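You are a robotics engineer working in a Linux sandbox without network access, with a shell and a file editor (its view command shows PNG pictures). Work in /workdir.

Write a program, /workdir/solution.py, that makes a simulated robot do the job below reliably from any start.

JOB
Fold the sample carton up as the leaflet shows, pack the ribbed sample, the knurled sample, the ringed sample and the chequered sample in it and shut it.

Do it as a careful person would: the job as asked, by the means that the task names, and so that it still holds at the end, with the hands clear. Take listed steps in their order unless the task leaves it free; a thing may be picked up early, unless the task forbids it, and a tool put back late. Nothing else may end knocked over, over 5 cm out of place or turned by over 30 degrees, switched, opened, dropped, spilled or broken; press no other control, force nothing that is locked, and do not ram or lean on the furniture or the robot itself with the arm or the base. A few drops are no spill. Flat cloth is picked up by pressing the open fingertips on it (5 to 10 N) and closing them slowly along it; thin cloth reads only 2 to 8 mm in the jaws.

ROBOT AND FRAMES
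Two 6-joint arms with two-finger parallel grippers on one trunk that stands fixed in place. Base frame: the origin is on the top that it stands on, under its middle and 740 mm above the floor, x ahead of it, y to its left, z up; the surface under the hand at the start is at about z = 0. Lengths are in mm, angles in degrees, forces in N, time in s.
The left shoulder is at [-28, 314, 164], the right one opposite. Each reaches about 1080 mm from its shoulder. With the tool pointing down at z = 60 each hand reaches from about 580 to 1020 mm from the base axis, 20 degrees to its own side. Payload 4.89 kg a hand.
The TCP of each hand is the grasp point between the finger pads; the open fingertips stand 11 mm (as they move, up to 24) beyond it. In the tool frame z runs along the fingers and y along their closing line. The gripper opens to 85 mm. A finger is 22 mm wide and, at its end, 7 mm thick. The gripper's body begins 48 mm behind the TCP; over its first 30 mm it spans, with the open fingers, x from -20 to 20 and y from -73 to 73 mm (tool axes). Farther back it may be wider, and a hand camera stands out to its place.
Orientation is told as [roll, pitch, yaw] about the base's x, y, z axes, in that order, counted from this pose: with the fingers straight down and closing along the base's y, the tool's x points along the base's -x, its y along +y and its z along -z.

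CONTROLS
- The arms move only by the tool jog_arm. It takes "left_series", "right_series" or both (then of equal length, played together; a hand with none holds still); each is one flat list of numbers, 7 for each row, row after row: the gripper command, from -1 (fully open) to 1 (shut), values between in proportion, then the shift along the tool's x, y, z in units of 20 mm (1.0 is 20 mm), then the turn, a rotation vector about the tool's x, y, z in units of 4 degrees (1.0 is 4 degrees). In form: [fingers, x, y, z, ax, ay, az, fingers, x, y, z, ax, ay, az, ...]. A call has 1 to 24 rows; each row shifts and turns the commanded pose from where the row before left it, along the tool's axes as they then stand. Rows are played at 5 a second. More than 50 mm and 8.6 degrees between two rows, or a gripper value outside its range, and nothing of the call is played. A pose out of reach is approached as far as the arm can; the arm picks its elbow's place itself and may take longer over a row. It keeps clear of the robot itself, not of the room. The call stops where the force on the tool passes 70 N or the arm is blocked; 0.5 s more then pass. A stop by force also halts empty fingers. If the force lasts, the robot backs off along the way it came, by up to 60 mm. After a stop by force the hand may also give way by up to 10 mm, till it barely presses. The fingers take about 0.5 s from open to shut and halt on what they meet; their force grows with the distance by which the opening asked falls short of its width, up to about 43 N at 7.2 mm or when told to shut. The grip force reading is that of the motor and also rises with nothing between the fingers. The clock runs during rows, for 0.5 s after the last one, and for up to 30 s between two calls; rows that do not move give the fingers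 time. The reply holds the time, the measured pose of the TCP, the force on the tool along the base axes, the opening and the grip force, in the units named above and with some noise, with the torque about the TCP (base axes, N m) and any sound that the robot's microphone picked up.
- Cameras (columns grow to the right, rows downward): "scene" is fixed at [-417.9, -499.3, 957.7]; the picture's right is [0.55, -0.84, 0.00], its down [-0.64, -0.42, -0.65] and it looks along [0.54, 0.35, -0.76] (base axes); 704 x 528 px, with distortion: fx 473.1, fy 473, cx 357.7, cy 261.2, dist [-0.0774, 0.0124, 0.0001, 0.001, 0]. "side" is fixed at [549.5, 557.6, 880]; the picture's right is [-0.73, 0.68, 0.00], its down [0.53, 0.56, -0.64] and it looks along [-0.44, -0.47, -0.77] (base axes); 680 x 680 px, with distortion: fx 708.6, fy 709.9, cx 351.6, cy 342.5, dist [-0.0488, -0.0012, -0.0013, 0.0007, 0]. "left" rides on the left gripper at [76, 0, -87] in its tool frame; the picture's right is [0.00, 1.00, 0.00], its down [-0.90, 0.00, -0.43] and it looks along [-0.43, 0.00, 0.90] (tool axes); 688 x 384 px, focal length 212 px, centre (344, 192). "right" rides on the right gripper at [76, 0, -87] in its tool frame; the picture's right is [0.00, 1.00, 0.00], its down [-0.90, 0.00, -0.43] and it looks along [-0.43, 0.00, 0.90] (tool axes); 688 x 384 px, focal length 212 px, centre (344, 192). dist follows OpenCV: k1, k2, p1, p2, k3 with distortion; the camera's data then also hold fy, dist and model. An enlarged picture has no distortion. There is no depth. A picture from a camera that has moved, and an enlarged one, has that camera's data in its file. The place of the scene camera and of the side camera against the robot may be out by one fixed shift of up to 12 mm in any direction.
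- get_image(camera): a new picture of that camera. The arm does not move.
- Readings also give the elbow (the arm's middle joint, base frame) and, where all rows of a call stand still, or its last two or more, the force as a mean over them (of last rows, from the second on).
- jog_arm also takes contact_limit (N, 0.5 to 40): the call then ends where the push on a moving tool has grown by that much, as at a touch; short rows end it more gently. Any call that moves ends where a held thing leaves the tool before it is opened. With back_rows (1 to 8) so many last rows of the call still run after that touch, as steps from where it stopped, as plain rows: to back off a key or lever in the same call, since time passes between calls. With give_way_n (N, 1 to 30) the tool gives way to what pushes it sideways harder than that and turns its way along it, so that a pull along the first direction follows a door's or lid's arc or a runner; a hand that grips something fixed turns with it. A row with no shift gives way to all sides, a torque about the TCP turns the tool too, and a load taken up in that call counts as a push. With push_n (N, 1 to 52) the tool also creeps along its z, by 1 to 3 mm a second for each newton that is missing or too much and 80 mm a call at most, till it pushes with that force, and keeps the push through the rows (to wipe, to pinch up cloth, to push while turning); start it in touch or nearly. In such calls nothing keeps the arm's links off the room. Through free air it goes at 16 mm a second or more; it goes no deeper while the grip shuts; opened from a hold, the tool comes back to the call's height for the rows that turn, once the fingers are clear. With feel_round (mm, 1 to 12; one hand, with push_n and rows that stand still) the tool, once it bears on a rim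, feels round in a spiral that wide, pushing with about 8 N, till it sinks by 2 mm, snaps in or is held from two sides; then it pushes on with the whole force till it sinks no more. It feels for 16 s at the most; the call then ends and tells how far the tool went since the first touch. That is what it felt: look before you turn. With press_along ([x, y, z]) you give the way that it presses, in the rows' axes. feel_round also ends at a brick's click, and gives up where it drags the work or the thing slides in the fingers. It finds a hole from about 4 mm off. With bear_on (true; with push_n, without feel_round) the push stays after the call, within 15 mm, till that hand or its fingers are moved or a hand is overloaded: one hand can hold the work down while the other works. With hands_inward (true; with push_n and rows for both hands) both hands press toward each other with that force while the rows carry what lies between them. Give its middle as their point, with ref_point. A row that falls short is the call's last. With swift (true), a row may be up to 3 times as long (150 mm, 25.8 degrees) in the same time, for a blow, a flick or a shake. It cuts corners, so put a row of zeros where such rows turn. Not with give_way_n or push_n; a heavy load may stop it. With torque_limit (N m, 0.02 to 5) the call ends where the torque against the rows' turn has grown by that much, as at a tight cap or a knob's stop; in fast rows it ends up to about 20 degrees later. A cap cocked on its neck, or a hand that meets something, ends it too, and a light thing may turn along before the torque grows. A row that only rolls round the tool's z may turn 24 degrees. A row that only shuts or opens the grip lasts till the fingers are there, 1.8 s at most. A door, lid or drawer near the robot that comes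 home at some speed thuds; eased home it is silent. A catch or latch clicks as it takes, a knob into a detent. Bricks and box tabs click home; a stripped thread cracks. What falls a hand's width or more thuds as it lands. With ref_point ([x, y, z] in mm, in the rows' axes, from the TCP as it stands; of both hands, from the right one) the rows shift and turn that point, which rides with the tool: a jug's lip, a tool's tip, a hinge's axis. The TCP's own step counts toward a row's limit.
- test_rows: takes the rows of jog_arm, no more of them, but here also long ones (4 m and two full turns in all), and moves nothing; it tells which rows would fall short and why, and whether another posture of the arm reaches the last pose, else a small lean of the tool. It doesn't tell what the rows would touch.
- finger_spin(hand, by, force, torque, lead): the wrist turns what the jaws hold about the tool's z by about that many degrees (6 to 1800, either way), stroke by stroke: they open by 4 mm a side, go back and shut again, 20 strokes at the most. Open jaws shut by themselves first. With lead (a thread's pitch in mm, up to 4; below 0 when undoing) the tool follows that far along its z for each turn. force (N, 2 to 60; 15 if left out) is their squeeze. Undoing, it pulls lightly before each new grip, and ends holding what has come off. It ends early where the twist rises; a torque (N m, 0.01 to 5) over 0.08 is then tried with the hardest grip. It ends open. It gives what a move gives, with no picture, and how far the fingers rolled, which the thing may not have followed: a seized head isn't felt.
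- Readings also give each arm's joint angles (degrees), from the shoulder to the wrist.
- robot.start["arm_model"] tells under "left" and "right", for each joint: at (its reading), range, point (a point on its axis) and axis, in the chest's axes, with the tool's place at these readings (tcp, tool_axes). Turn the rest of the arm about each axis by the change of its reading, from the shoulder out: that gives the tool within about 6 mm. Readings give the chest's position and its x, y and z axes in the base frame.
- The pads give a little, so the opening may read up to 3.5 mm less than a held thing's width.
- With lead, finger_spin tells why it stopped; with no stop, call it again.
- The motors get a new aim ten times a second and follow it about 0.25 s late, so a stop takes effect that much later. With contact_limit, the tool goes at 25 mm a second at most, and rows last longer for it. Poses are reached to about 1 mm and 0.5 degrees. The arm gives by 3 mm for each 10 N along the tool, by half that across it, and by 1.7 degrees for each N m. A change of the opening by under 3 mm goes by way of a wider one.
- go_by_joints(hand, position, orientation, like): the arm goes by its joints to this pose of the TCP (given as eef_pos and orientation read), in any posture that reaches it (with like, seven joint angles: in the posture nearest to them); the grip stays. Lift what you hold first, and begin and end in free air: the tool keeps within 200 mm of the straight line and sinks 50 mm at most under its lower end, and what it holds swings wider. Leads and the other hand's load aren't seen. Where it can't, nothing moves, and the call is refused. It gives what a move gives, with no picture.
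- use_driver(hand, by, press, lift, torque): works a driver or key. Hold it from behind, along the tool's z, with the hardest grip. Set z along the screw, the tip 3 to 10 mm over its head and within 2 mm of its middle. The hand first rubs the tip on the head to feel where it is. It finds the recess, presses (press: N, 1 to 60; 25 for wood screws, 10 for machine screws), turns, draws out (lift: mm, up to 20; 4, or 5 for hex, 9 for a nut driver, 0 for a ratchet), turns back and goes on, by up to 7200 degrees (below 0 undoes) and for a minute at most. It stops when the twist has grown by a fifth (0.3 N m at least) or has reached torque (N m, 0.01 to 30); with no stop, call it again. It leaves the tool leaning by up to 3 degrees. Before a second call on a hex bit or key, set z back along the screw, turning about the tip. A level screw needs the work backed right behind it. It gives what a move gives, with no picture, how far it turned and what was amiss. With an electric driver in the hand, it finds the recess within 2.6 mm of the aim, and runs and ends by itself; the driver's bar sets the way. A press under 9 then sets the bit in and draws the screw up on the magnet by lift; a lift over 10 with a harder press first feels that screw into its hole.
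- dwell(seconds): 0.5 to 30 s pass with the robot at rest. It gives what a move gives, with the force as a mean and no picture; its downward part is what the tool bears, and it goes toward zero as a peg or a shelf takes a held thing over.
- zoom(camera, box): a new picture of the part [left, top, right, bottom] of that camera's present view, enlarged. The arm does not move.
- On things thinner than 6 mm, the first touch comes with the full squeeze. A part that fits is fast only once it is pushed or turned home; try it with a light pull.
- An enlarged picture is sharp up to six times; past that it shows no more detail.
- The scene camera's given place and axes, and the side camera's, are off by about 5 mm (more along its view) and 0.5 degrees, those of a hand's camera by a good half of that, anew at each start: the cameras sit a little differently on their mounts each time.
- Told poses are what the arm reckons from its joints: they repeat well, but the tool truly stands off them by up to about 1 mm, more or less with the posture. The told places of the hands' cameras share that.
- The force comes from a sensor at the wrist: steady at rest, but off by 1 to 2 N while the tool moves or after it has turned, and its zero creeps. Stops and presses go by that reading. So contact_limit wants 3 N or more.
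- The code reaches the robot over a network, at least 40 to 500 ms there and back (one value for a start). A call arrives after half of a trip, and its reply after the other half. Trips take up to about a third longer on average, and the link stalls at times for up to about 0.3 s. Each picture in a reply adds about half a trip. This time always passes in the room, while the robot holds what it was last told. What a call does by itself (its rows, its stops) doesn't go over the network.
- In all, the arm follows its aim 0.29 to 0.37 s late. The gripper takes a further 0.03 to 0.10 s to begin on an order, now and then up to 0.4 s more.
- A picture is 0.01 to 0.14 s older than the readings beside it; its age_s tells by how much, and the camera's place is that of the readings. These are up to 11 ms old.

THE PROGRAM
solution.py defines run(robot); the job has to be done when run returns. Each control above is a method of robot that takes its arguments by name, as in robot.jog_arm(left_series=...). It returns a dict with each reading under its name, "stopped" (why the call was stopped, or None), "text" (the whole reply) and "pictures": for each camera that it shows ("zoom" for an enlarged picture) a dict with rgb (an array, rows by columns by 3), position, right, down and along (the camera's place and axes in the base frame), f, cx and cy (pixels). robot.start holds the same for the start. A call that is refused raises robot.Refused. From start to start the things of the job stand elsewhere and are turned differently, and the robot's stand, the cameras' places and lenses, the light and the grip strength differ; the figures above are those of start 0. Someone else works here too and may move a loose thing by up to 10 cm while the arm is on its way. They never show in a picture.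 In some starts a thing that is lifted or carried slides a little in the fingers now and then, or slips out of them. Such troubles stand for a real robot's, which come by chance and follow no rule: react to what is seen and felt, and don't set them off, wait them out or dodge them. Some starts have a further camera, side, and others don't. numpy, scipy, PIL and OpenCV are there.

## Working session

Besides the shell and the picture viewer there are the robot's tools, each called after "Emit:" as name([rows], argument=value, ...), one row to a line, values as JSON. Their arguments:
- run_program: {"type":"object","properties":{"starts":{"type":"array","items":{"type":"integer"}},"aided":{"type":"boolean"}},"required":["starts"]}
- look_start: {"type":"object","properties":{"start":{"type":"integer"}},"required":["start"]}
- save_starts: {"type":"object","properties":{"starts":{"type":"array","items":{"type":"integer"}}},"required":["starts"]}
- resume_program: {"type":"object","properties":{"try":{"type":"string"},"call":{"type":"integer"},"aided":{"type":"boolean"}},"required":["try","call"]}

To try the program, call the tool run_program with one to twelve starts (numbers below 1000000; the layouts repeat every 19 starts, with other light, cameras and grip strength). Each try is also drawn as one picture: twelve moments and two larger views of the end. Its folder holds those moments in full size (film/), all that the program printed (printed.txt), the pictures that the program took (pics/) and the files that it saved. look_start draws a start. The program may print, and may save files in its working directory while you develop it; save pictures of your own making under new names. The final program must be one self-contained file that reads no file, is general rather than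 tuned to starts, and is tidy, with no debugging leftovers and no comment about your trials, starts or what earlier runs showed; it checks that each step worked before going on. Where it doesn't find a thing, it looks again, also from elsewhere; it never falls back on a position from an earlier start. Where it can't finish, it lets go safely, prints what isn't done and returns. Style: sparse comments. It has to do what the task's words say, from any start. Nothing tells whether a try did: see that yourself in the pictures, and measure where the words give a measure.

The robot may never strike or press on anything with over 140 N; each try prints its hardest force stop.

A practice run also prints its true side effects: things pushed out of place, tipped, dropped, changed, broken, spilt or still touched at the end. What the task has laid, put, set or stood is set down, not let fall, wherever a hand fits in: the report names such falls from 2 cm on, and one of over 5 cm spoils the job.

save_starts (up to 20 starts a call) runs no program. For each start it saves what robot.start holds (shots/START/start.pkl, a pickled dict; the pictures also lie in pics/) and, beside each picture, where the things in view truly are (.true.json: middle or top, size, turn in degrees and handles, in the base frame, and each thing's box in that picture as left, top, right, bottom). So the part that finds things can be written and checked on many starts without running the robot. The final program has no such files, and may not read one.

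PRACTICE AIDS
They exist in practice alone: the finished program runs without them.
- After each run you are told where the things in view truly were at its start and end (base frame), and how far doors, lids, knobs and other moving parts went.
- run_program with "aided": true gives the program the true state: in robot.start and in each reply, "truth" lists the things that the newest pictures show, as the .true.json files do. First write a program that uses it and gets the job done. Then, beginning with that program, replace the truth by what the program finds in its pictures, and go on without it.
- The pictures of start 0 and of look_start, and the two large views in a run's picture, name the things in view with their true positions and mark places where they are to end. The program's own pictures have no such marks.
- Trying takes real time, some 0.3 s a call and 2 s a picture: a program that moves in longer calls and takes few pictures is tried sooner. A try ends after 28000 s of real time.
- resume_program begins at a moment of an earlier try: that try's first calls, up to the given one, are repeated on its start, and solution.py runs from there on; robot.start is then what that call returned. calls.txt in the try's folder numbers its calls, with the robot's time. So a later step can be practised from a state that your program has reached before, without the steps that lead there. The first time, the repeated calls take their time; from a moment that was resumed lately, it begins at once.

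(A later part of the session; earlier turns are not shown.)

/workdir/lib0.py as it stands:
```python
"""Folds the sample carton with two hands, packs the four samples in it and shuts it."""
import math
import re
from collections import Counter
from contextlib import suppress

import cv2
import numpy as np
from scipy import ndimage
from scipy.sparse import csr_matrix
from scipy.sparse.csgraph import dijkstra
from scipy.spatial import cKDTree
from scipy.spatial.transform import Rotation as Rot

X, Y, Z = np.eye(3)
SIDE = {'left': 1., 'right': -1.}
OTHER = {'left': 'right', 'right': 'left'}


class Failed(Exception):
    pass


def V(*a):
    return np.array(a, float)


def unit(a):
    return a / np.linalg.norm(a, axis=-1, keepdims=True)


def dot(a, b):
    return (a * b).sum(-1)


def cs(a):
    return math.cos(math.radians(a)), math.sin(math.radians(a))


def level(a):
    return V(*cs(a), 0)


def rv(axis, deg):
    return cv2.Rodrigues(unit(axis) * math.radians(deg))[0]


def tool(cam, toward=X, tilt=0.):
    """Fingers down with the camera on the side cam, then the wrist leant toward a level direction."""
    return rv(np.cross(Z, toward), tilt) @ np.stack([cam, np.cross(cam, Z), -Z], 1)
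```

```bash
cd /workdir && ls && wc -l lib0.py kin.py core.py model.py ops.py act.py plan.py see.py job.py aid.py dbg.py
```

```text
__pycache__
a.png
act.py
aid.py
b.png
bak
c.png
chk.py
chk2.py
core.py
dbg.py
dry.py
drys.sh
e.py
job.py
kin.py
last.sh
layouts.py
lg.sh
lib0.py
log.txt
mk.sh
mkres.py
model.py
mont.py
ops.py
pics
pk.py
plan.py
r.png
res.py
res_tab.py
runs
see.py
shots
solution.py
start0
tmp
vis.py
   52 lib0.py
  115 kin.py
  128 core.py
   82 model.py
  177 ops.py
  148 act.py
  222 plan.py
   26 see.py
  294 job.py
   35 aid.py
   68 dbg.py
 1347 total
```

```bash
cd /workdir && cat lib0.py kin.py core.py model.py
```

```text
"""Folds the sample carton with two hands, packs the four samples in it and shuts it."""
import math
import re
from collections import Counter
from contextlib import suppress

import cv2
import numpy as np
from scipy import ndimage
from scipy.sparse import csr_matrix
from scipy.sparse.csgraph import dijkstra
from scipy.spatial import cKDTree
from scipy.spatial.transform import Rotation as Rot

X, Y, Z = np.eye(3)
SIDE = {'left': 1., 'right': -1.}
OTHER = {'left': 'right', 'right': 'left'}


class Failed(Exception):
    pass


def V(*a):
    return np.array(a, float)


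def unit(a):
    return a / np.linalg.norm(a, axis=-1, keepdims=True)


def dot(a, b):
    return (a * b).sum(-1)


def cs(a):
    return math.cos(math.radians(a)), math.sin(math.radians(a))


def level(a):
    return V(*cs(a), 0)


def rv(axis, deg):
    return cv2.Rodrigues(unit(axis) * math.radians(deg))[0]


def tool(cam, toward=X, tilt=0.):
    """Fingers down with the camera on the side cam, then the wrist leant toward a level direction."""
    return rv(np.cross(Z, toward), tilt) @ np.stack([cam, np.cross(cam, Z), -Z], 1)


# The arms

LIMITS = np.array([[-170, 170], [-95, 112], [2, 164], [-66, 273], [-170, 170], [-175, 175]], float)


def arm_ik(h, P, R):
    """Elbow-up joint angles (N, 6), a reach mask and the link points for TCP poses."""
    s = SIDE[h]
    foot = V(60, 420 * s, 164)
    z = R[:, :, 2]
    w = P - z * 242
    r = np.hypot(w[:, 0] - foot[0], w[:, 1] - foot[1])
    a = np.arctan2(w[:, 1] - foot[1], w[:, 0] - foot[0]) + s * np.arcsin(134 / np.maximum(r, 135))
    d = np.stack([np.cos(a), np.sin(a), 0 * a], 1)
    n = np.stack([-d[:, 1], d[:, 0], 0 * a], 1)
    a5 = np.cross(z, n)
    a5 /= np.maximum(np.linalg.norm(a5, axis=1), 1e-6)[:, None]
    w1 = w - a5 * 100
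    x, y = dot(w1 - foot, d), w1[:, 2] - foot[2]
    c = (x * x + y * y - 425 ** 2 - 392 ** 2) / (2 * 425 * 392)
    ok = (r > 136) & (abs(c) < 1)
    c = np.clip(c, -1, 1)
    q3 = np.arccos(c)
    q2 = np.arctan2(x, y) - np.arctan2(392 * np.sin(q3), 425 + 392 * c)
    q4 = q2 + q3 + np.pi / 2 - np.arctan2(dot(a5, d), a5[:, 2])
    q5 = np.arccos(np.clip(-s * dot(z, n), -1, 1))
    q6 = -s * np.arctan2(dot(R[:, :, 1], a5), -dot(R[:, :, 0], a5))
    q = np.degrees(np.stack([-s * a, q2, q3, q4, q5, q6], 1))
    q[:, 0] = (q[:, 0] + 180) % 360 - 180
    q[:, 3] = (q[:, 3] + 76) % 360 - 76
    elbow = foot + 425 * (d * np.sin(q2)[:, None] + Z * np.cos(q2)[:, None])
    return q, ok, (foot + 0 * w, -s * n, elbow, w1, w, a5)


def arm_fk(h, q):
    s = SIDE[h]
    q1, q2, q3, q4, q5, q6 = np.radians(q).T[:, :, None]
    d = X * np.cos(q1) - Y * s * np.sin(q1)
    m = s * np.cross(d, Z)
    along = lambda a: d * np.sin(a) + Z * np.cos(a)
    a5 = along(q2 + q3 + np.pi / 2 - q4)
    z = m * np.cos(q5) + along(q2 + q3 + np.pi - q4) * np.sin(q5)
    x = -a5 * np.cos(q6) + s * np.cross(z, a5) * np.sin(q6)
    P = V(60, 420 * s, 164) + 425 * along(q2) + 392 * along(q2 + q3) + 134 * m + 100 * a5 + 242 * z
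    return P, np.stack([x, np.cross(z, x), z], 2)


def tip_z(w):
    return np.interp(w, [0, 20, 42, 65, 85], [24, 23.6, 21.7, 17.3, 11])


def hand_balls(w):
    t, f, B = tip_z(w), w / 85, []
    for s in (-1, 1):
        B += [[0, s * (w / 2 + 2), t - 10, 11], [0, s * (w / 2 + 2), t - 26, 12], [0, s * (w / 2 + 17), t - 50, 17],
              [0, s * (39 + 27 * f), -45 - 18 * f, 15], [0, s * (53 + 11 * f), -64 - 21 * f, 14]]
    B += [[0, 0, -62, 20], [0, 22, -82, 22], [0, -22, -82, 22], [0, 0, -120, 39], [0, 0, -150, 39],
          [-43, 0, -103, 23], [78, 0, -102, 22], [52, 0, -117, 14]]
    return np.array(B, float)


def chain(a, b, r, n):
    t = np.linspace(0, 1, n)[:, None]
    c = a[..., None, :] + (b - a)[..., None, :] * t
    return np.concatenate([c, np.full(c.shape[:-1] + (1,), r)], -1).astype(np.float32)


class Arm:
    """An arm at N poses, as rows of balls (x, y, z, radius)."""

    def __init__(self, h, P, R, w=0.):
        P, R = np.reshape(P, (-1, 3)), np.reshape(R, (-1, 3, 3))
        self.q, self.ok, (foot, m, e, w1, wc, a5) = arm_ik(h, P, R)
        z = R[:, :, 2]
        H = np.stack([hand_balls(x) for x in w]) if np.ndim(w) else hand_balls(w)[None]
        c = H[..., :3] @ R.transpose(0, 2, 1) + P[:, None]
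        self.hand = np.concatenate([c, H[..., 3:] + 0 * c[..., :1]], -1).astype(np.float32)
        cat = lambda *a: np.concatenate(a, 1)
        self.root = cat(chain(foot - Z * 130, foot + Z * 15, 68, 4), chain(foot + m * 50, foot + m * 150, 74, 3),
                        chain(foot + m * 138, e + m * 138, 66, 9)[:, 1:])
        self.fore = cat(chain(e + m * 150, e, 66, 3), chain(e + m * 7, w1 - m * 134, 55, 10)[:, 1:])
        self.wrist = cat(chain(w1 - m * 140, w1, 43, 4), chain(w1 + a5 * 45, wc, 43, 2), chain(wc - z * 20, wc + z * 65, 41, 3))
        self.end = cat(self.wrist, self.hand)
        self.all = cat(self.root, self.fore, self.end)

    def room(self):
        """Millimetres to spare from the arm's own limits, its own links and the mast."""
        joints = np.minimum(self.q - LIMITS[:, 0], LIMITS[:, 1] - self.q).min(1)
        bent = np.minimum(self.q[:, 4], 180 - self.q[:, 4]) - 15
        r = np.min([4 * joints, 4 * bent, gap(self.end, self.root) - 25, gap(self.hand, self.fore) - 13,
                    gap(self.all[:, 7:], MAST), (self.end[:, :9, 2] - self.end[:, :9, 3]).min(1) - 10], 0)
        return np.where(self.ok, r, -200)


def gap(A, B):
    a, b = A[..., :3], np.swapaxes(B[..., :3], -1, -2)
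    d2 = (a * a).sum(-1)[..., None] + (b * b).sum(-2)[..., None, :] - 2 * (a @ b)
    return (np.sqrt(np.maximum(d2, 0)) - A[..., 3:] - B[..., None, :, 3]).min((-1, -2))


MAST = np.vstack([chain(V(0, 0, 20), V(0, 0, 70), 47, 2), chain(V(-90, 0, 108), V(50, 0, 108), 32, 6),
                  chain(V(0, 0, 120), V(-120, 0, 640), 25, 16)])


def block_gap(B, block):
    """Distance of balls to a block (x, y, yaw, half length, half depth, height, run of its sloping front)."""
    x, y, yaw, hl, hd, top, run = block
    c, s = math.cos(math.radians(yaw)), math.sin(math.radians(yaw))
    dx, dy = B[..., 0] - x, B[..., 1] - y
    a, b, z = dx * c + dy * s, dy * c - dx * s, B[..., 2]
    out = np.maximum(abs(b) - hd, z - top)
    out = np.maximum(out, (z * run - (b + hd) * top) / math.hypot(top, run))
    side = abs(a) - hl
    d = np.where((out > 0) & (side > 0), np.hypot(out, side), np.maximum(out, side))
    return (d - B[..., 3]).min(-1)


def tip_corner(R, way):
    """From the middle of the shut fingertips to their corner that leads along way."""
    return sum(R[:, i] * half * np.clip(200 * (R[:, i] @ way), -1, 1) for i, half in ((0, 11), (1, 6.5)))


class Path:
    """Fingertip places, tool axes and openings."""

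    def __init__(self, steps):
        self.tip, self.R, self.w = (np.array(x, float) for x in zip(*steps))

    def __len__(self):
        return len(self.w)

    def __iter__(self):
        return zip(self.tip, self.R, self.w)

    def __getitem__(self, i):
        return Path([(self.tip[k], self.R[k], self.w[k]) for k in np.atleast_1d(np.arange(len(self))[i])])

    def __add__(self, other):
        return Path([*self, *other])

    def shifted(self, d):
        return Path(zip(self.tip + d, self.R, self.w))

    def placed(self, at):
        return Path(zip(to_base(at, self.tip), rv(Z, at[2]) @ self.R, self.w))

    def opened(self, w):
        """The same poses of the wrist with another opening."""
        return Path(zip(self.tcp + self.R[:, :, 2] * tip_z(w), self.R, np.full(len(self), w)))

    def few(self, n):
        return self[np.unique(np.linspace(0, len(self) - 1, n).astype(int))]

    @property
    def tcp(self):
        return self.tip - self.R[:, :, 2] * tip_z(self.w)[:, None]

    def arm(self, h):
        return Arm(h, self.tcp, self.R, self.w)

    def dense(self, step=45., turn=8.):
        out = [next(iter(self))]
        for (p, R, w), (q, Q, v) in zip(self, list(self)[1:]):
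            r = Rot.from_matrix(R.T @ Q).as_rotvec()
            far = np.linalg.norm(q - Q[:, 2] * tip_z(v) - p + R[:, 2] * tip_z(w))
            n = max(1, math.ceil(far / step), math.ceil(np.degrees(np.linalg.norm(r)) / turn))
            out += [(p + (q - p) * k / n, R @ cv2.Rodrigues(r * k / n)[0], w + (v - w) * k / n) for k in range(1, n + 1)]
        return Path(out)

    def rows(self):
        P, R, out = self.tcp, self.R, []
        for k in range(1, len(self)):
            out += [np.clip(1 - 2 * self.w[k] / 85, -1, 1), *(R[k - 1].T @ (P[k] - P[k - 1]) / 20),
                    *(Rot.from_matrix(R[k - 1].T @ R[k]).as_rotvec(degrees=True) / 4)]
        return [float(x) for x in out]


def pose(tip, R, w=0.):
    return Path([(tip, R, w)])


def joined(paths):
    return Path(step for path in paths for step in path)


def evened(paths):
    """The paths of both hands, the shorter one waiting at its end."""
    n = max(map(len, paths.values()))
    return {h: p[np.minimum(np.arange(n), len(p) - 1)] for h, p in paths.items()}


class Hands:
    """Plays paths and keeps track of where the hands were told to be."""

    def __init__(self, robot):
        self.robot, self.last, self.clicks = robot, robot.start, 0
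        self.at = {h: self.read(h, self.width(h)) for h in SIDE}

    def read(self, h, w=None):
        w = self.at[h].w[0] if w is None else w
        R = Rot.from_euler('xyz', self.last[h + '_orientation'], degrees=True).as_matrix() * (-1, 1, -1)
        return pose(V(*self.last[h + '_eef_pos']) + R[:, 2] * tip_z(w), R, w)

    def force(self, h):
        return V(*self.last[h + '_wrist_force'])

    def width(self, h):
        return self.last[h + '_grip_width']

    def play(self, paths, step=45., carrying=False, **options):
        """Runs the paths; tells why if the robot stopped on the way."""
        for _ in range(60):
            paths = evened({h: (self.at[h] + p).dense(step) for h, p in paths.items()})
            n = max(map(len, paths.values()))
            self.last = self.robot.jog_arm(**{h + '_series': p[:25].rows() for h, p in paths.items()}, **options)
            self.clicks += str(self.last.get('heard')).count('click')
            stop = self.last['stopped']
            row = re.search(r'row (\d+)', stop or '')
            done = min(n - 1, int(row[1]) if row else 24)
            for h, p in paths.items():
                off = np.linalg.norm(self.read(h, p.w[done]).tip - p.tip[done])
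                if not stop and 'push_n' not in options and off > 5 + np.linalg.norm(self.force(h)) / 2:
                    stop = 'the %s arm fell short' % h
            for h, p in paths.items():
                self.at[h] = self.read(h, p.w[done]) if stop or 'push_n' in options else p[done]
            # Card that springs off a pushing finger counts as a lost load; that is no reason to end.
            if stop and (carrying or 'left the tool' not in stop):
                return stop
            if not stop and done == n - 1:
                return None
            paths = {h: p[done + (not stop):] for h, p in paths.items()}
        return 'the hands make no headway'

    def must(self, paths, **options):
        stop = self.play(paths, **options)
        if stop:
            raise Failed(stop)

    def grip(self, h, w):
        self.must({h: self.at[h].opened(w)[[0, 0, 0]]})

    def dwell(self, seconds):
        self.last = self.robot.dwell(seconds=seconds)


# The carton, in a frame at the middle of its base: u along x, v along y toward the front wall

def mirrored(half):
    return half + [(-u, v) for u, v in half[::-1]]


def blank():
    """Each panel of the flat blank: parent, a point on its crease, the way out from there, outline."""
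    P = {'base': (None, None, None, mirrored([(81.5, -86.5), (81.5, 86.5)])),
         'front': ('base', (0, 86.5), Y, mirrored([(83, 86.5), (83, 138)])),
         'top': ('front', (0, 138), Y, mirrored([(79, 138), (79, 145.5)])),
         'inner': ('top', (0, 145.5), Y, mirrored([(78, 145.5), (76, 192.7)])),
         'back': ('base', (0, -86.5), -Y, mirrored([(83, -137.5), (83, -86.5)])),
         'lid': ('back', (0, -137.5), -Y, mirrored([(76.5, -300.5), (76.5, -137.5)])),
         'flap': ('lid', (0, -300.5), -Y, mirrored([(60, -344), (71, -300.5)]))}
    for s in (1, -1):
        P['side', s] = 'base', (81.5 * s, 0), X * s, [(u * s, v) for u, v in ((81.5, -83), (131.5, -83), (131.5, 83), (81.5, 83))]
        P['wing', s] = 'lid', (76.5 * s, 0), X * s, [
            (u * s, v) for u, v in ((76.5, -293), (119.5, -276), (119.5, -189), (100, -160), (76.5, -142))]
        for t in (1, -1):
            P['ear', s, t] = ('side', s), (0, 83 * t), Y * t, [
                (u * s, v * t) for u, v in ((84, 83), (130.5, 83), (130.5, 121), (120.5, 141), (84, 141))]
    return P


PANELS = blank()


class Shape:
    """The carton in its own frame with its creases at the given angles."""

    def __init__(self, folds):
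        self.folds, self.T, self.raised = folds, {}, []
        rim = []
        for name, (parent, crease, out, outline) in PANELS.items():
            R, t = np.eye(3), 0 * Z
            if parent:
                c, Q = V(*crease, 1.5), rv(np.cross(out, Z), folds.get(name, 0))
                R, t = self.T[parent]
                R, t = R @ Q, R @ (c - Q @ c) + t
            self.T[name] = R, t
            corners = self.points(name, outline)
            if corners[:, 2].max() > 4:
                self.raised.append(name)
            for a, b in zip(corners, np.roll(corners, 1, 0)):
                rim += list(np.linspace(a, b, 1 + int(np.linalg.norm(a - b) / 25), endpoint=False))
        # A flat panel may lie under the mast's foot, but not the lid once its edges stand up.
        if 'flap' in self.raised:
            rim += list(self.points('lid', [(u, v) for u in (-76, -25, 25, 76) for v in (-140, -180, -220, -260)], 5))
        self.rim = np.array(rim)

    def points(self, name, uv, z=1.5):
        R, t = self.T[name]
        return np.c_[uv, np.full(len(uv), z)] @ R.T + t

    def __getitem__(self, name):
        return self.folds.get(name, 0)

    def but(self, changes):
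        return Shape({**self.folds, **changes})

    def gap(self, balls):
        """Distance of rows of balls to the raised panels."""
        d = np.full(len(balls), 99.)
        for name in self.raised:
            (R, t), uv = self.T[name], np.array(PANELS[name][3])
            p = (balls[..., :3] - t) @ R
            off = p - np.clip(p, [*uv.min(0), 0], [*uv.max(0), 3])
            d = np.minimum(d, (np.linalg.norm(off, axis=-1) - balls[..., 3]).min(-1))
        return d


def to_base(at, p):
    return p @ rv(Z, at[2]).T + V(at[0], at[1], 0)


def to_carton(at, p):
    q = np.array(p, float)
    q[..., :3] = (q[..., :3] - V(at[0], at[1], 0)) @ rv(Z, at[2])
    return q
```

```bash
cd /workdir && cat ops.py act.py
```

```text
def pry_path(hinge, out, depth, R, over=0., top=52):
    """A shut finger bears on a flat panel's edge, takes it up by friction and lets it go."""
    arc = [(a, depth - over) for a in (0, 1, 3, 7, 12, *range(17, top, 7), top, top)] + [(top, depth + 8), (top * .6, depth + 16)]
    back = -tip_corner(R, -out - Z)
    return Path((hinge + (out * cs(a)[0] + Z * cs(a)[1]) * r + (out * cs(a)[1] - Z * cs(a)[0]) * 1.3 + back, R, 0.)
                for a, r in arc)


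def fold_path(hinge, out, depth, R, top):
    """The finger gets under the raised edge and pushes the panel over to the angle top."""
    reach = depth - 12
    points = [out * (depth + 8) + Z * 2]
    for a in (18, 26, 34, 43, 53, 65, 78):
        points.append(out * (depth * cs(a)[0] + 1.5 * cs(a)[1]) + Z * np.clip(depth * cs(a)[1] - 13, 2, reach))
    for a in np.linspace(90, top, 8):
        points.append((out * cs(a)[0] + Z * cs(a)[1]) * reach + (out * cs(a)[1] - Z * cs(a)[0]) * 1.5)
    return Path((hinge + p - tip_corner(R, -out - Z), R, 0.) for p in points)


def ear_path(s, t, cam, lean, start):
    """The nearly shut fingers take an ear like a fork and turn it round its hinge."""
    def step(a, w=4.5, z=27., aside=0.):
        d = Y * t * cs(a)[0] - X * s * cs(a)[1]
        tilt = lean @ d
        return V(s * (81.5 + aside), t * 83, z) + d * (50 - .35 * tilt), tool(d * cam, d, tilt), w
    return Path([step(start, 44, 62, 4), step(start, 44, 27, 4), step(start + 1, 20, 27, 2), step(start + 5)] +
                [step(a) for a in [*np.linspace(start + 5, 156, 21), *[156] * 8, *np.linspace(156, 94, 9)]] +
                [step(90, 30), step(90, 30), step(90, 30, 65)])


def front_edge(u):
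    return 47.2 if abs(u) < 12 else 50.2


def stand_path(u, R):
    """The finger's side takes up the lifted edge of the three front panels, which bend at their foot."""
    chord = 59 + front_edge(u)
    arc = [(0, chord + 8, 0)] + [(a, chord - np.interp(a, [0, 18], [2, 3]), 4) for a in (3, 4, 6, 9, 12, 16, 20, 25, 30, 35, 40, 46, 52, 58, 58, 58)]
    arc += [(50, chord, 8), (35, chord + 6, 12), (25, chord + 16, 12)]
    return Path((V(u, 86.5 + r * cs(a)[0], max(1.5, r * cs(a)[1] - sink)) - tip_corner(R, -Y - Z), R, 0.) for a, r, sink in arc)


def roll_path(u, R):
    """A finger rolls the raised front panels over the ears; the two fingers then close on the double wall."""
    way = lambda a: Y * cs(a)[0] + Z * cs(a)[1]
    steps = [(165 + front_edge(u), 2, 0), (161 + front_edge(u), 2, 0)]
    for b in (32, 39, 46, 53, 60, 70, 80, *range(90, 163, 8), 163, 164, 165, 166, 167, 168, *range(176, 217, 8)):
        foot, top = np.interp(b, [32, 122], [16, 90]), np.interp(b, [32, 122, 162, 192], [4, 12, 52, 80])
        r = np.interp(b, [90, 114, 162, 164, 168, 216], [front_edge(u), 18, 18, 37, 32, 30])
        _, v, z = V(0, 86.5, 1.5) + way(foot) * 51.5 + way(foot + top) * 7.5 + way(b) * r + way(b - 90) * 1.5
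        w = np.interp(b, [164, 168], [0, 50])
        steps.append((v + np.interp(b, [90, 130], [12.5, 6.5]) + w / 2, max(2, z - np.interp(b, [90, 114], [19, 0])), w))
    steps += [(83, z, w) for z, w in ((31, 48), (27, 46), (23, 44), (20, 40), (19, 30), (19, 18), *[(19, 8.5)] * 4)]
    return Path((V(u, v, z - tip_corner(R, -Z)[2]), R, w) for v, z, w in steps)


def on_lid(p, back, lid, flap=0.):
    """Where a point of the flat blank beyond the back crease gets to with the creases at these angles."""
    for v, a in ((-300.5, flap), (-137.5, lid), (-86.5, back)):
        p = V(0, v, 1.5) + rv(-X, a) @ (p - V(0, v, 1.5))
    return p


def lift_path(s, cam, first, last):
    """A pinch on a wing, which pivots between the pads, swings the lid and the back wall up."""
    def step(a, lean, w=0., off=0.):
        R = tool(Y * cam, Y, lean)
        return on_lid(V(s * 74, -240, 34), min(a, 90), max(0, a - 90)) + R[:, 2] * (9 - off), R, w
    up = [step(a, first + (last - first) * a / 92) for a in np.linspace(0, 92, 20)]
    back = [step(92 - a, last - a) for a in (0, 0, 7, 14, 21, 28, 35)]
    return Path([step(0, first, 30, 40), step(0, first, 30), *[step(0, first)] * 3, *up, *back,
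                 *[step(57, last - 35, 30)] * 3, step(57, last - 35, 30, 45)])


def lid_pose(u, R, lid):
    """One open finger bears on the lid; the other comes to stand behind the back wall."""
    ahead = R[:, 1] * np.sign(R[1, 1])
    r = np.interp(lid, [0, 30, 68, 90], [141, 70, 69, 64])
    return pose(on_lid(V(u, -137.5 - r, 0), 90, lid) - ahead * np.interp(lid, [0, 15, 55, 68, 90], [45, 41.5, 41.5, 39, 35])
                - tip_corner(R * (1, 0, 1), Y - Z), R, 70.)


def shut_path(u, R):
    ahead = R[:, 1] * np.sign(R[1, 1])
    behind = Path((on_lid(V(u, -300.5, 0), a, 0) + R[:, 2] * 22 - ahead * 47.5, R, 70.) for a in range(32, 90, 7))
    return sum((lid_pose(u, R, a) for a in range(0, 57, 4)), behind)


def tuck_pose(u, R, lid, flap):
    return pose(on_lid(V(u, -322, 0), 90, lid, flap) - tip_corner(R, -Y - Z), R)


BASE_SPOTS = [(u, v, 3) for u in (-45, 0, 45) for v in (-62, -30, 0, 30, 62)]
LID_SPOTS = [(u, v, 3) for u in (-40, 0, 40) for v in (-160, -200, -240, -275)]
WALL_SPOTS = [(u, 84, 54.5) for u in (-55, -28, 0, 28, 55)]


def flat_spots(shape):
    front = [(u, v, 3) for u in (-50, 0, 50) for v in (115, 172)]
    return BASE_SPOTS + LID_SPOTS + ([] if 'inner' in shape.raised else front)


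def panel_task(shape, name, depth, top, along, spots):
    _, crease, out, _ = PANELS[name]
    edge, ways = abs(np.cross(Z, out)), []
    for x in along:
        hinge = V(*crease, 1.5) + edge * x
        near = [s for s in spots if abs(V(*s) @ edge - x) <= 75]
        for cam in (1, -1):
            for tilt in (0, 15, -15, 30, -30):
                R = tool(out * cam, edge, tilt)
                path = pry_path(hinge, out, depth, R)[0].shifted(out * 8 + Z * 4) + fold_path(hinge, out, depth, R, top)
                ways.append(dict(cost=abs(tilt), path=path, spots=near, args=(hinge, out, depth, R), top=top))
    return Task(name, ways, [shape] + [shape.but({name: a}) for a in (12, 50, 90, 120, top)])


def side_task(shape, name):
    return panel_task(shape, name, 50, 153, (0, 30, -30, 60, -60), BASE_SPOTS)


def wing_task(shape, name):
    return panel_task(shape, name, 43, 158, (-232, -208, -256), LID_SPOTS)


def flap_task(shape, name):
    return panel_task(shape, name, 43, 102, (0, 30, -30), LID_SPOTS)


def ear_task(shape, name):
    _, s, t = name
    leans = [V(x, y, 0) for x in (0, 15, 30, -15) for y in (0, 15, -15, 30, -30)]
    ways = [dict(cost=np.linalg.norm(lean), path=ear_path(s, t, cam, lean, shape[name] + 3), spots=flat_spots(shape))
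            for cam in (1, -1) for lean in leans]
    return Task(name, ways, [shape] + [shape.but({name: a, ('side', s): 88}) for a in (45, 90, 125, 156)])


def stand_task(shape, name):
    ways = [dict(cost=10 * (u == 0), path=stand_path(u, R)[0].shifted(Z * 2.7) + stand_path(u, R), args=(u, R),
                 spots=[s for s in BASE_SPOTS if abs(s[0] - u) < 50])
            for u in (0, 42, -42) for R in (tool(Y), tool(-Y))]
    return Task(name, ways, [shape.but({'front': a, 'top': b, 'inner': b}) for a, b in ((0, 0), (0, 3), (10, 12), (25, 12), (50, 10))])


def roll_task(shape, name):
    presses = [pose(V(u, 82.5, 64) - tip_corner(R, -Z), R) for u in (0, 28, -28, 52, -52) for R, tilt in HOLDS if tilt < 40]
    ways = [dict(cost=abs(tilt), path=roll_path(u, R), spots=[s for s in BASE_SPOTS if s[1] <= 0], stay=roll_path(u, R)[-1])
            for u in (0, 42, -42) for cam in (1, -1) for tilt in (0, 15, -15, 30, -30) for R in [tool(X * cam, X, tilt)]]
    shapes = [shape.but({'front': a, 'top': b, 'inner': c}) for a, b, c in ((15, 0, 0), (45, 10, 10), (90, 15, 15), (90, 70, 20))]
    return Task(name, ways, shapes, presses)


def lift_task(shape, name):
    ways = [dict(cost=abs(first) + abs(last - 40), path=lift_path(s, cam, first, last), spots=BASE_SPOTS + WALL_SPOTS)
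            for s in (1, -1) for cam in (1, -1) for first in (0, -15, 15, 30) for last in (40, 48)]
    return Task(name, ways, [shape.but({'back': a}) for a in (0, 20, 45, 70, 90)])


def shut_task(shape, name):
    leans = (0, 15, -15, 30, -30)
    tucks = [(u, rv(Y, aside) @ tool(Y * cam, Y, ahead)) for u in (0, 25, -25) for cam in (1, -1) for ahead in (12, 25) for aside in leans]
    then = [tuck_pose(u, R, 68, 25).shifted(Y * 38 + Z * 8) + tuck_pose(u, R, 68, 53) + tuck_pose(u, R, 79, 102) for u, R in tucks]
    ways = [dict(cost=abs(aside), path=shut_path(u, R), spots=WALL_SPOTS, args=(u, R), stay=lid_pose(u, R, 68) + lid_pose(u, R, 90))
            for u in (0, 25, -25) for cam in (1, -1) for aside in leans[:3] for R in [rv(Y, aside) @ tool(X * cam, -Y, 28)]]
    shapes = [shape.but({'back': a, 'lid': b, 'flap': 38}) for a, b in ((45, 0), (70, 0), (90, 0), (90, 25), (90, 35), (90, 43), (90, 50), (90, 57))]
    return Task(name, ways, shapes, then, tucks)


SLOTS = [(V(9, -45, 3), X), (V(43, 7, 3), Y), (V(-43, -11, 3), Y), (V(-9, 41, 3), X)]


def sample_pose(foot, across, tilt):
    """The fingers shut on a sample that stands at foot, closing along across."""
    cam = np.cross(across, Z)
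    R = tool(cam, cam, tilt)
    return pose(foot + Z * (3.5 - tip_corner(R, -Z)[2]) - cam * tilt / 7, R, 46.)


PARK = {h: pose(V(400, 540 * s, 310), tool(-X)) for h, s in SIDE.items()}
SWERVES = [(high, level(a) * d + Z * z) for high, d, z in (
    (85, 0, 0), (85, 45, 0), (85, 100, 0), (170, 0, 0), (85, 90, 140), (265, 0, 0), (265, 80, 0), (345, 0, 0))
    for a in range(0, 360 if d else 1, 45)]


class Cell(Hands):
    """Takes the hands past each other, the carton and the things on the table."""

    def __init__(self, robot):
        super().__init__(robot)
        self.blocks, self.shape = [], Shape({})
        self.holder = self.loaded = self.place = None

    def free(self, A, blocks=None):
        return np.min([A.room(), A.hand[:, 0, 0] + 85] + [block_gap(A.all, b) for b in blocks or self.blocks], 0)

    def room(self, h, path, other=None, place=None, loaded=False):
        A = path.arm(h)
        r = [self.free(A)]
        if other is not None:
            r.append(gap(A.all, other.arm(OTHER[h]).all))
        if place is not None:
            r.append(self.shape.gap(to_carton(place, A.end)) + 6)
        if loaded:
            load = np.c_[path.tip + Z * 8, np.full(len(path), 30)][:, None]
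            r += [self.shape.gap(to_carton(place, load)), gap(load, MAST), gap(load, A.root)]
        return np.min(r, 0)

    def route(self, h, a, b, high, swerve):
        a1, b1 = (p.shifted(Z * max(0, high - p.tip[0, 2])) for p in (a, b))
        q = (a1 + b1).arm(h).q
        n = 2 + int(abs(q[1] - q[0]).max() / 7) + 3 * swerve.any()
        P, R = arm_fk(h, np.linspace(q[0], q[1], n))
        w = np.linspace(a.w[0], b.w[0], n)
        tip = P + R[:, :, 2] * tip_z(w)[:, None] + np.sin(np.linspace(0, np.pi, n))[:, None] * swerve
        tip[:, 2] = np.maximum(tip[:, 2], high)
        return (a + a1 + Path(zip(tip, R, w))[1:] + b).dense()

    def best_route(self, h, a, b, *around):
        best = None
        for high, swerve in SWERVES:
            path = self.route(h, a, b, high, swerve)
            r = self.room(h, path, *around)
            gone = np.r_[0, np.cumsum(np.linalg.norm(np.diff(path.tip, axis=0), axis=1))]
            grace = np.maximum(12 - r[0] - gone / 12, (12 - r[-1] - (gone[-1] - gone) / 12) * (r[-1] > 0))
            score = (r + np.maximum(grace, 0)).min()
            if best is None or score > best[0]:
                best = score, path
            if score >= 10 or r[-1] < 0:
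                break
        return best

    def arrange(self, goals):
        """Brings the hands to their goals: together if that is clear, else in turn, else by way of their rest."""
        options = []
        if len(goals) == 2:
            routes = {h: self.best_route(h, self.at[h], g, None, self.place) for h, g in goals.items()}
            paths = evened({h: p for h, (_, p) in routes.items()})
            A, B = (p.arm(h).all for h, p in paths.items())
            apart = gap(A, B)
            lagged = min(gap(A[1:], B[:-1]).min(), gap(A[:-1], B[1:]).min()) - 10
            lagged += max(0, 22 - min(apart[0], apart[-1]))
            options.append((min(lagged, *(s for s, _ in routes.values())), [paths]))
        moves, known = list(goals.items()), {}
        rests = [r for r in ([], ['left'], ['right'], ['left', 'right'], ['right', 'left']) if {*r} <= {*goals} - {self.loaded}]
        for order in ([(h, PARK[h]) for h in rest] + moves[::k] for rest in rests for k in (1, -1)):
            if options and options[-1][0] >= 8:
                break
            at, steps, score = dict(self.at), [], 99
            for h, g in order:
                key = id(at[h]), id(g), id(at[OTHER[h]])
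                s, path = known[key] = known.get(key) or self.best_route(h, at[h], g, at[OTHER[h]], self.place, h == self.loaded)
                at[h], score = g, min(score, s)
                steps.append({h: path})
            options.append((score, steps))
        score, steps = max(options, key=lambda o: o[0])
        if score < -3:
            raise Failed('there is no clear way for the arms')
        for paths in steps:
            self.must({h: p[1:] + p[-1] for h, p in paths.items()}, carrying=bool(self.loaded))
            for h in paths:
                self.at[h] = self.read(h)

    def lower(self, goals):
        self.must({h: g.shifted(Z * 22) for h, g in goals.items()}, step=22)
        self.must({h: g[[0, 0]] for h, g in goals.items()}, step=5, contact_limit=12)

    def hold(self, h, force):
        spot, self.holder = self.at[h].tip[0], h
        self.must({h: self.at[h][[0] * 8]}, push_n=force, bear_on=True, press_along=(-self.at[h].R[0, 2]).tolist())
        if abs(self.at[h].tip[0, 2] - spot[2] + 3) > 7:
            raise Failed('the holding finger is not on the carton')

    def release(self):
        h, self.holder = self.holder, None
        if h:
            self.play({h: self.at[h].shifted(Z * 12 - self.at[h].R[0, :, 2] * 20)}, step=12)
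            self.at[h] = self.read(h)

    def set_down(self):
        """Lowers the sample till it is borne, and lets go of it."""
        h, self.loaded = self.loaded, None
        at = self.at[h]
        self.play({h: at.shifted(Z * (-2 - at.tip[0, 2] - tip_corner(at.R[0], -Z)[2]))}, step=2, contact_limit=3, carrying=True)
        self.play({h: self.at[h].shifted(Z * .5).opened(54)[[0, 0, 0]]})
        self.play({h: self.at[h].shifted(Z * 75)}, step=25)

    def retreat(self):
        """Lets go of whatever the hands touch; the holder goes last."""
        if self.loaded and self.width(self.loaded) > self.at[self.loaded].w[0] + 3:
            self.set_down()
        for h in sorted(SIDE, key=lambda h: h == self.holder):
            at = self.at[h] = self.read(h)
            if at.tip[0, 2] < 180:
                if 1.5 < self.width(h) < 60 and h != self.holder:
                    at = at.opened(max(34, self.width(h) + 10))
                    self.play({h: at[[0, 0, 0]]})
                if self.play({h: at.shifted(-at.R[0, :, 2] * 65)}, step=15):
                    self.play({h: self.at[h].shifted(Z * 55)}, step=15)
                self.at[h] = self.read(h)
        self.holder = self.loaded = None

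    def bear(self, h, start, out, push):
        """Feels for the table and then a panel's edge near start; tells their offset and how far the hand gives."""
        near = start.shifted(out * 8)
        idle, dz = self.force(h), 0.
        for _ in range(4):
            dz -= 1.8
            self.must({h: near.shifted(Z * dz)[[0, 0]]}, step=1.1)
            felt = (self.force(h) - idle)[2]
            if felt > 2:
                break
        dz += felt / 3.5 + .2
        self.must({h: near.shifted(Z * dz)})
        self.play({h: start.shifted(Z * dz - out * 6)}, step=2, contact_limit=3)
        felt = 0.
        for _ in range(4):
            self.must({h: self.at[h].shifted(out * (felt - push) / 3.8)[[0, 0]]})
            felt = (self.force(h) - idle) @ out
            if felt > .8 * push:
                break
        offset = self.at[h].tip[0] - start.tip[0] + out * felt / 4
        if felt < push / 2 or abs(offset @ out) > 8:
            raise Failed('the edge is not felt where it was seen')
        return offset, felt / 4
```

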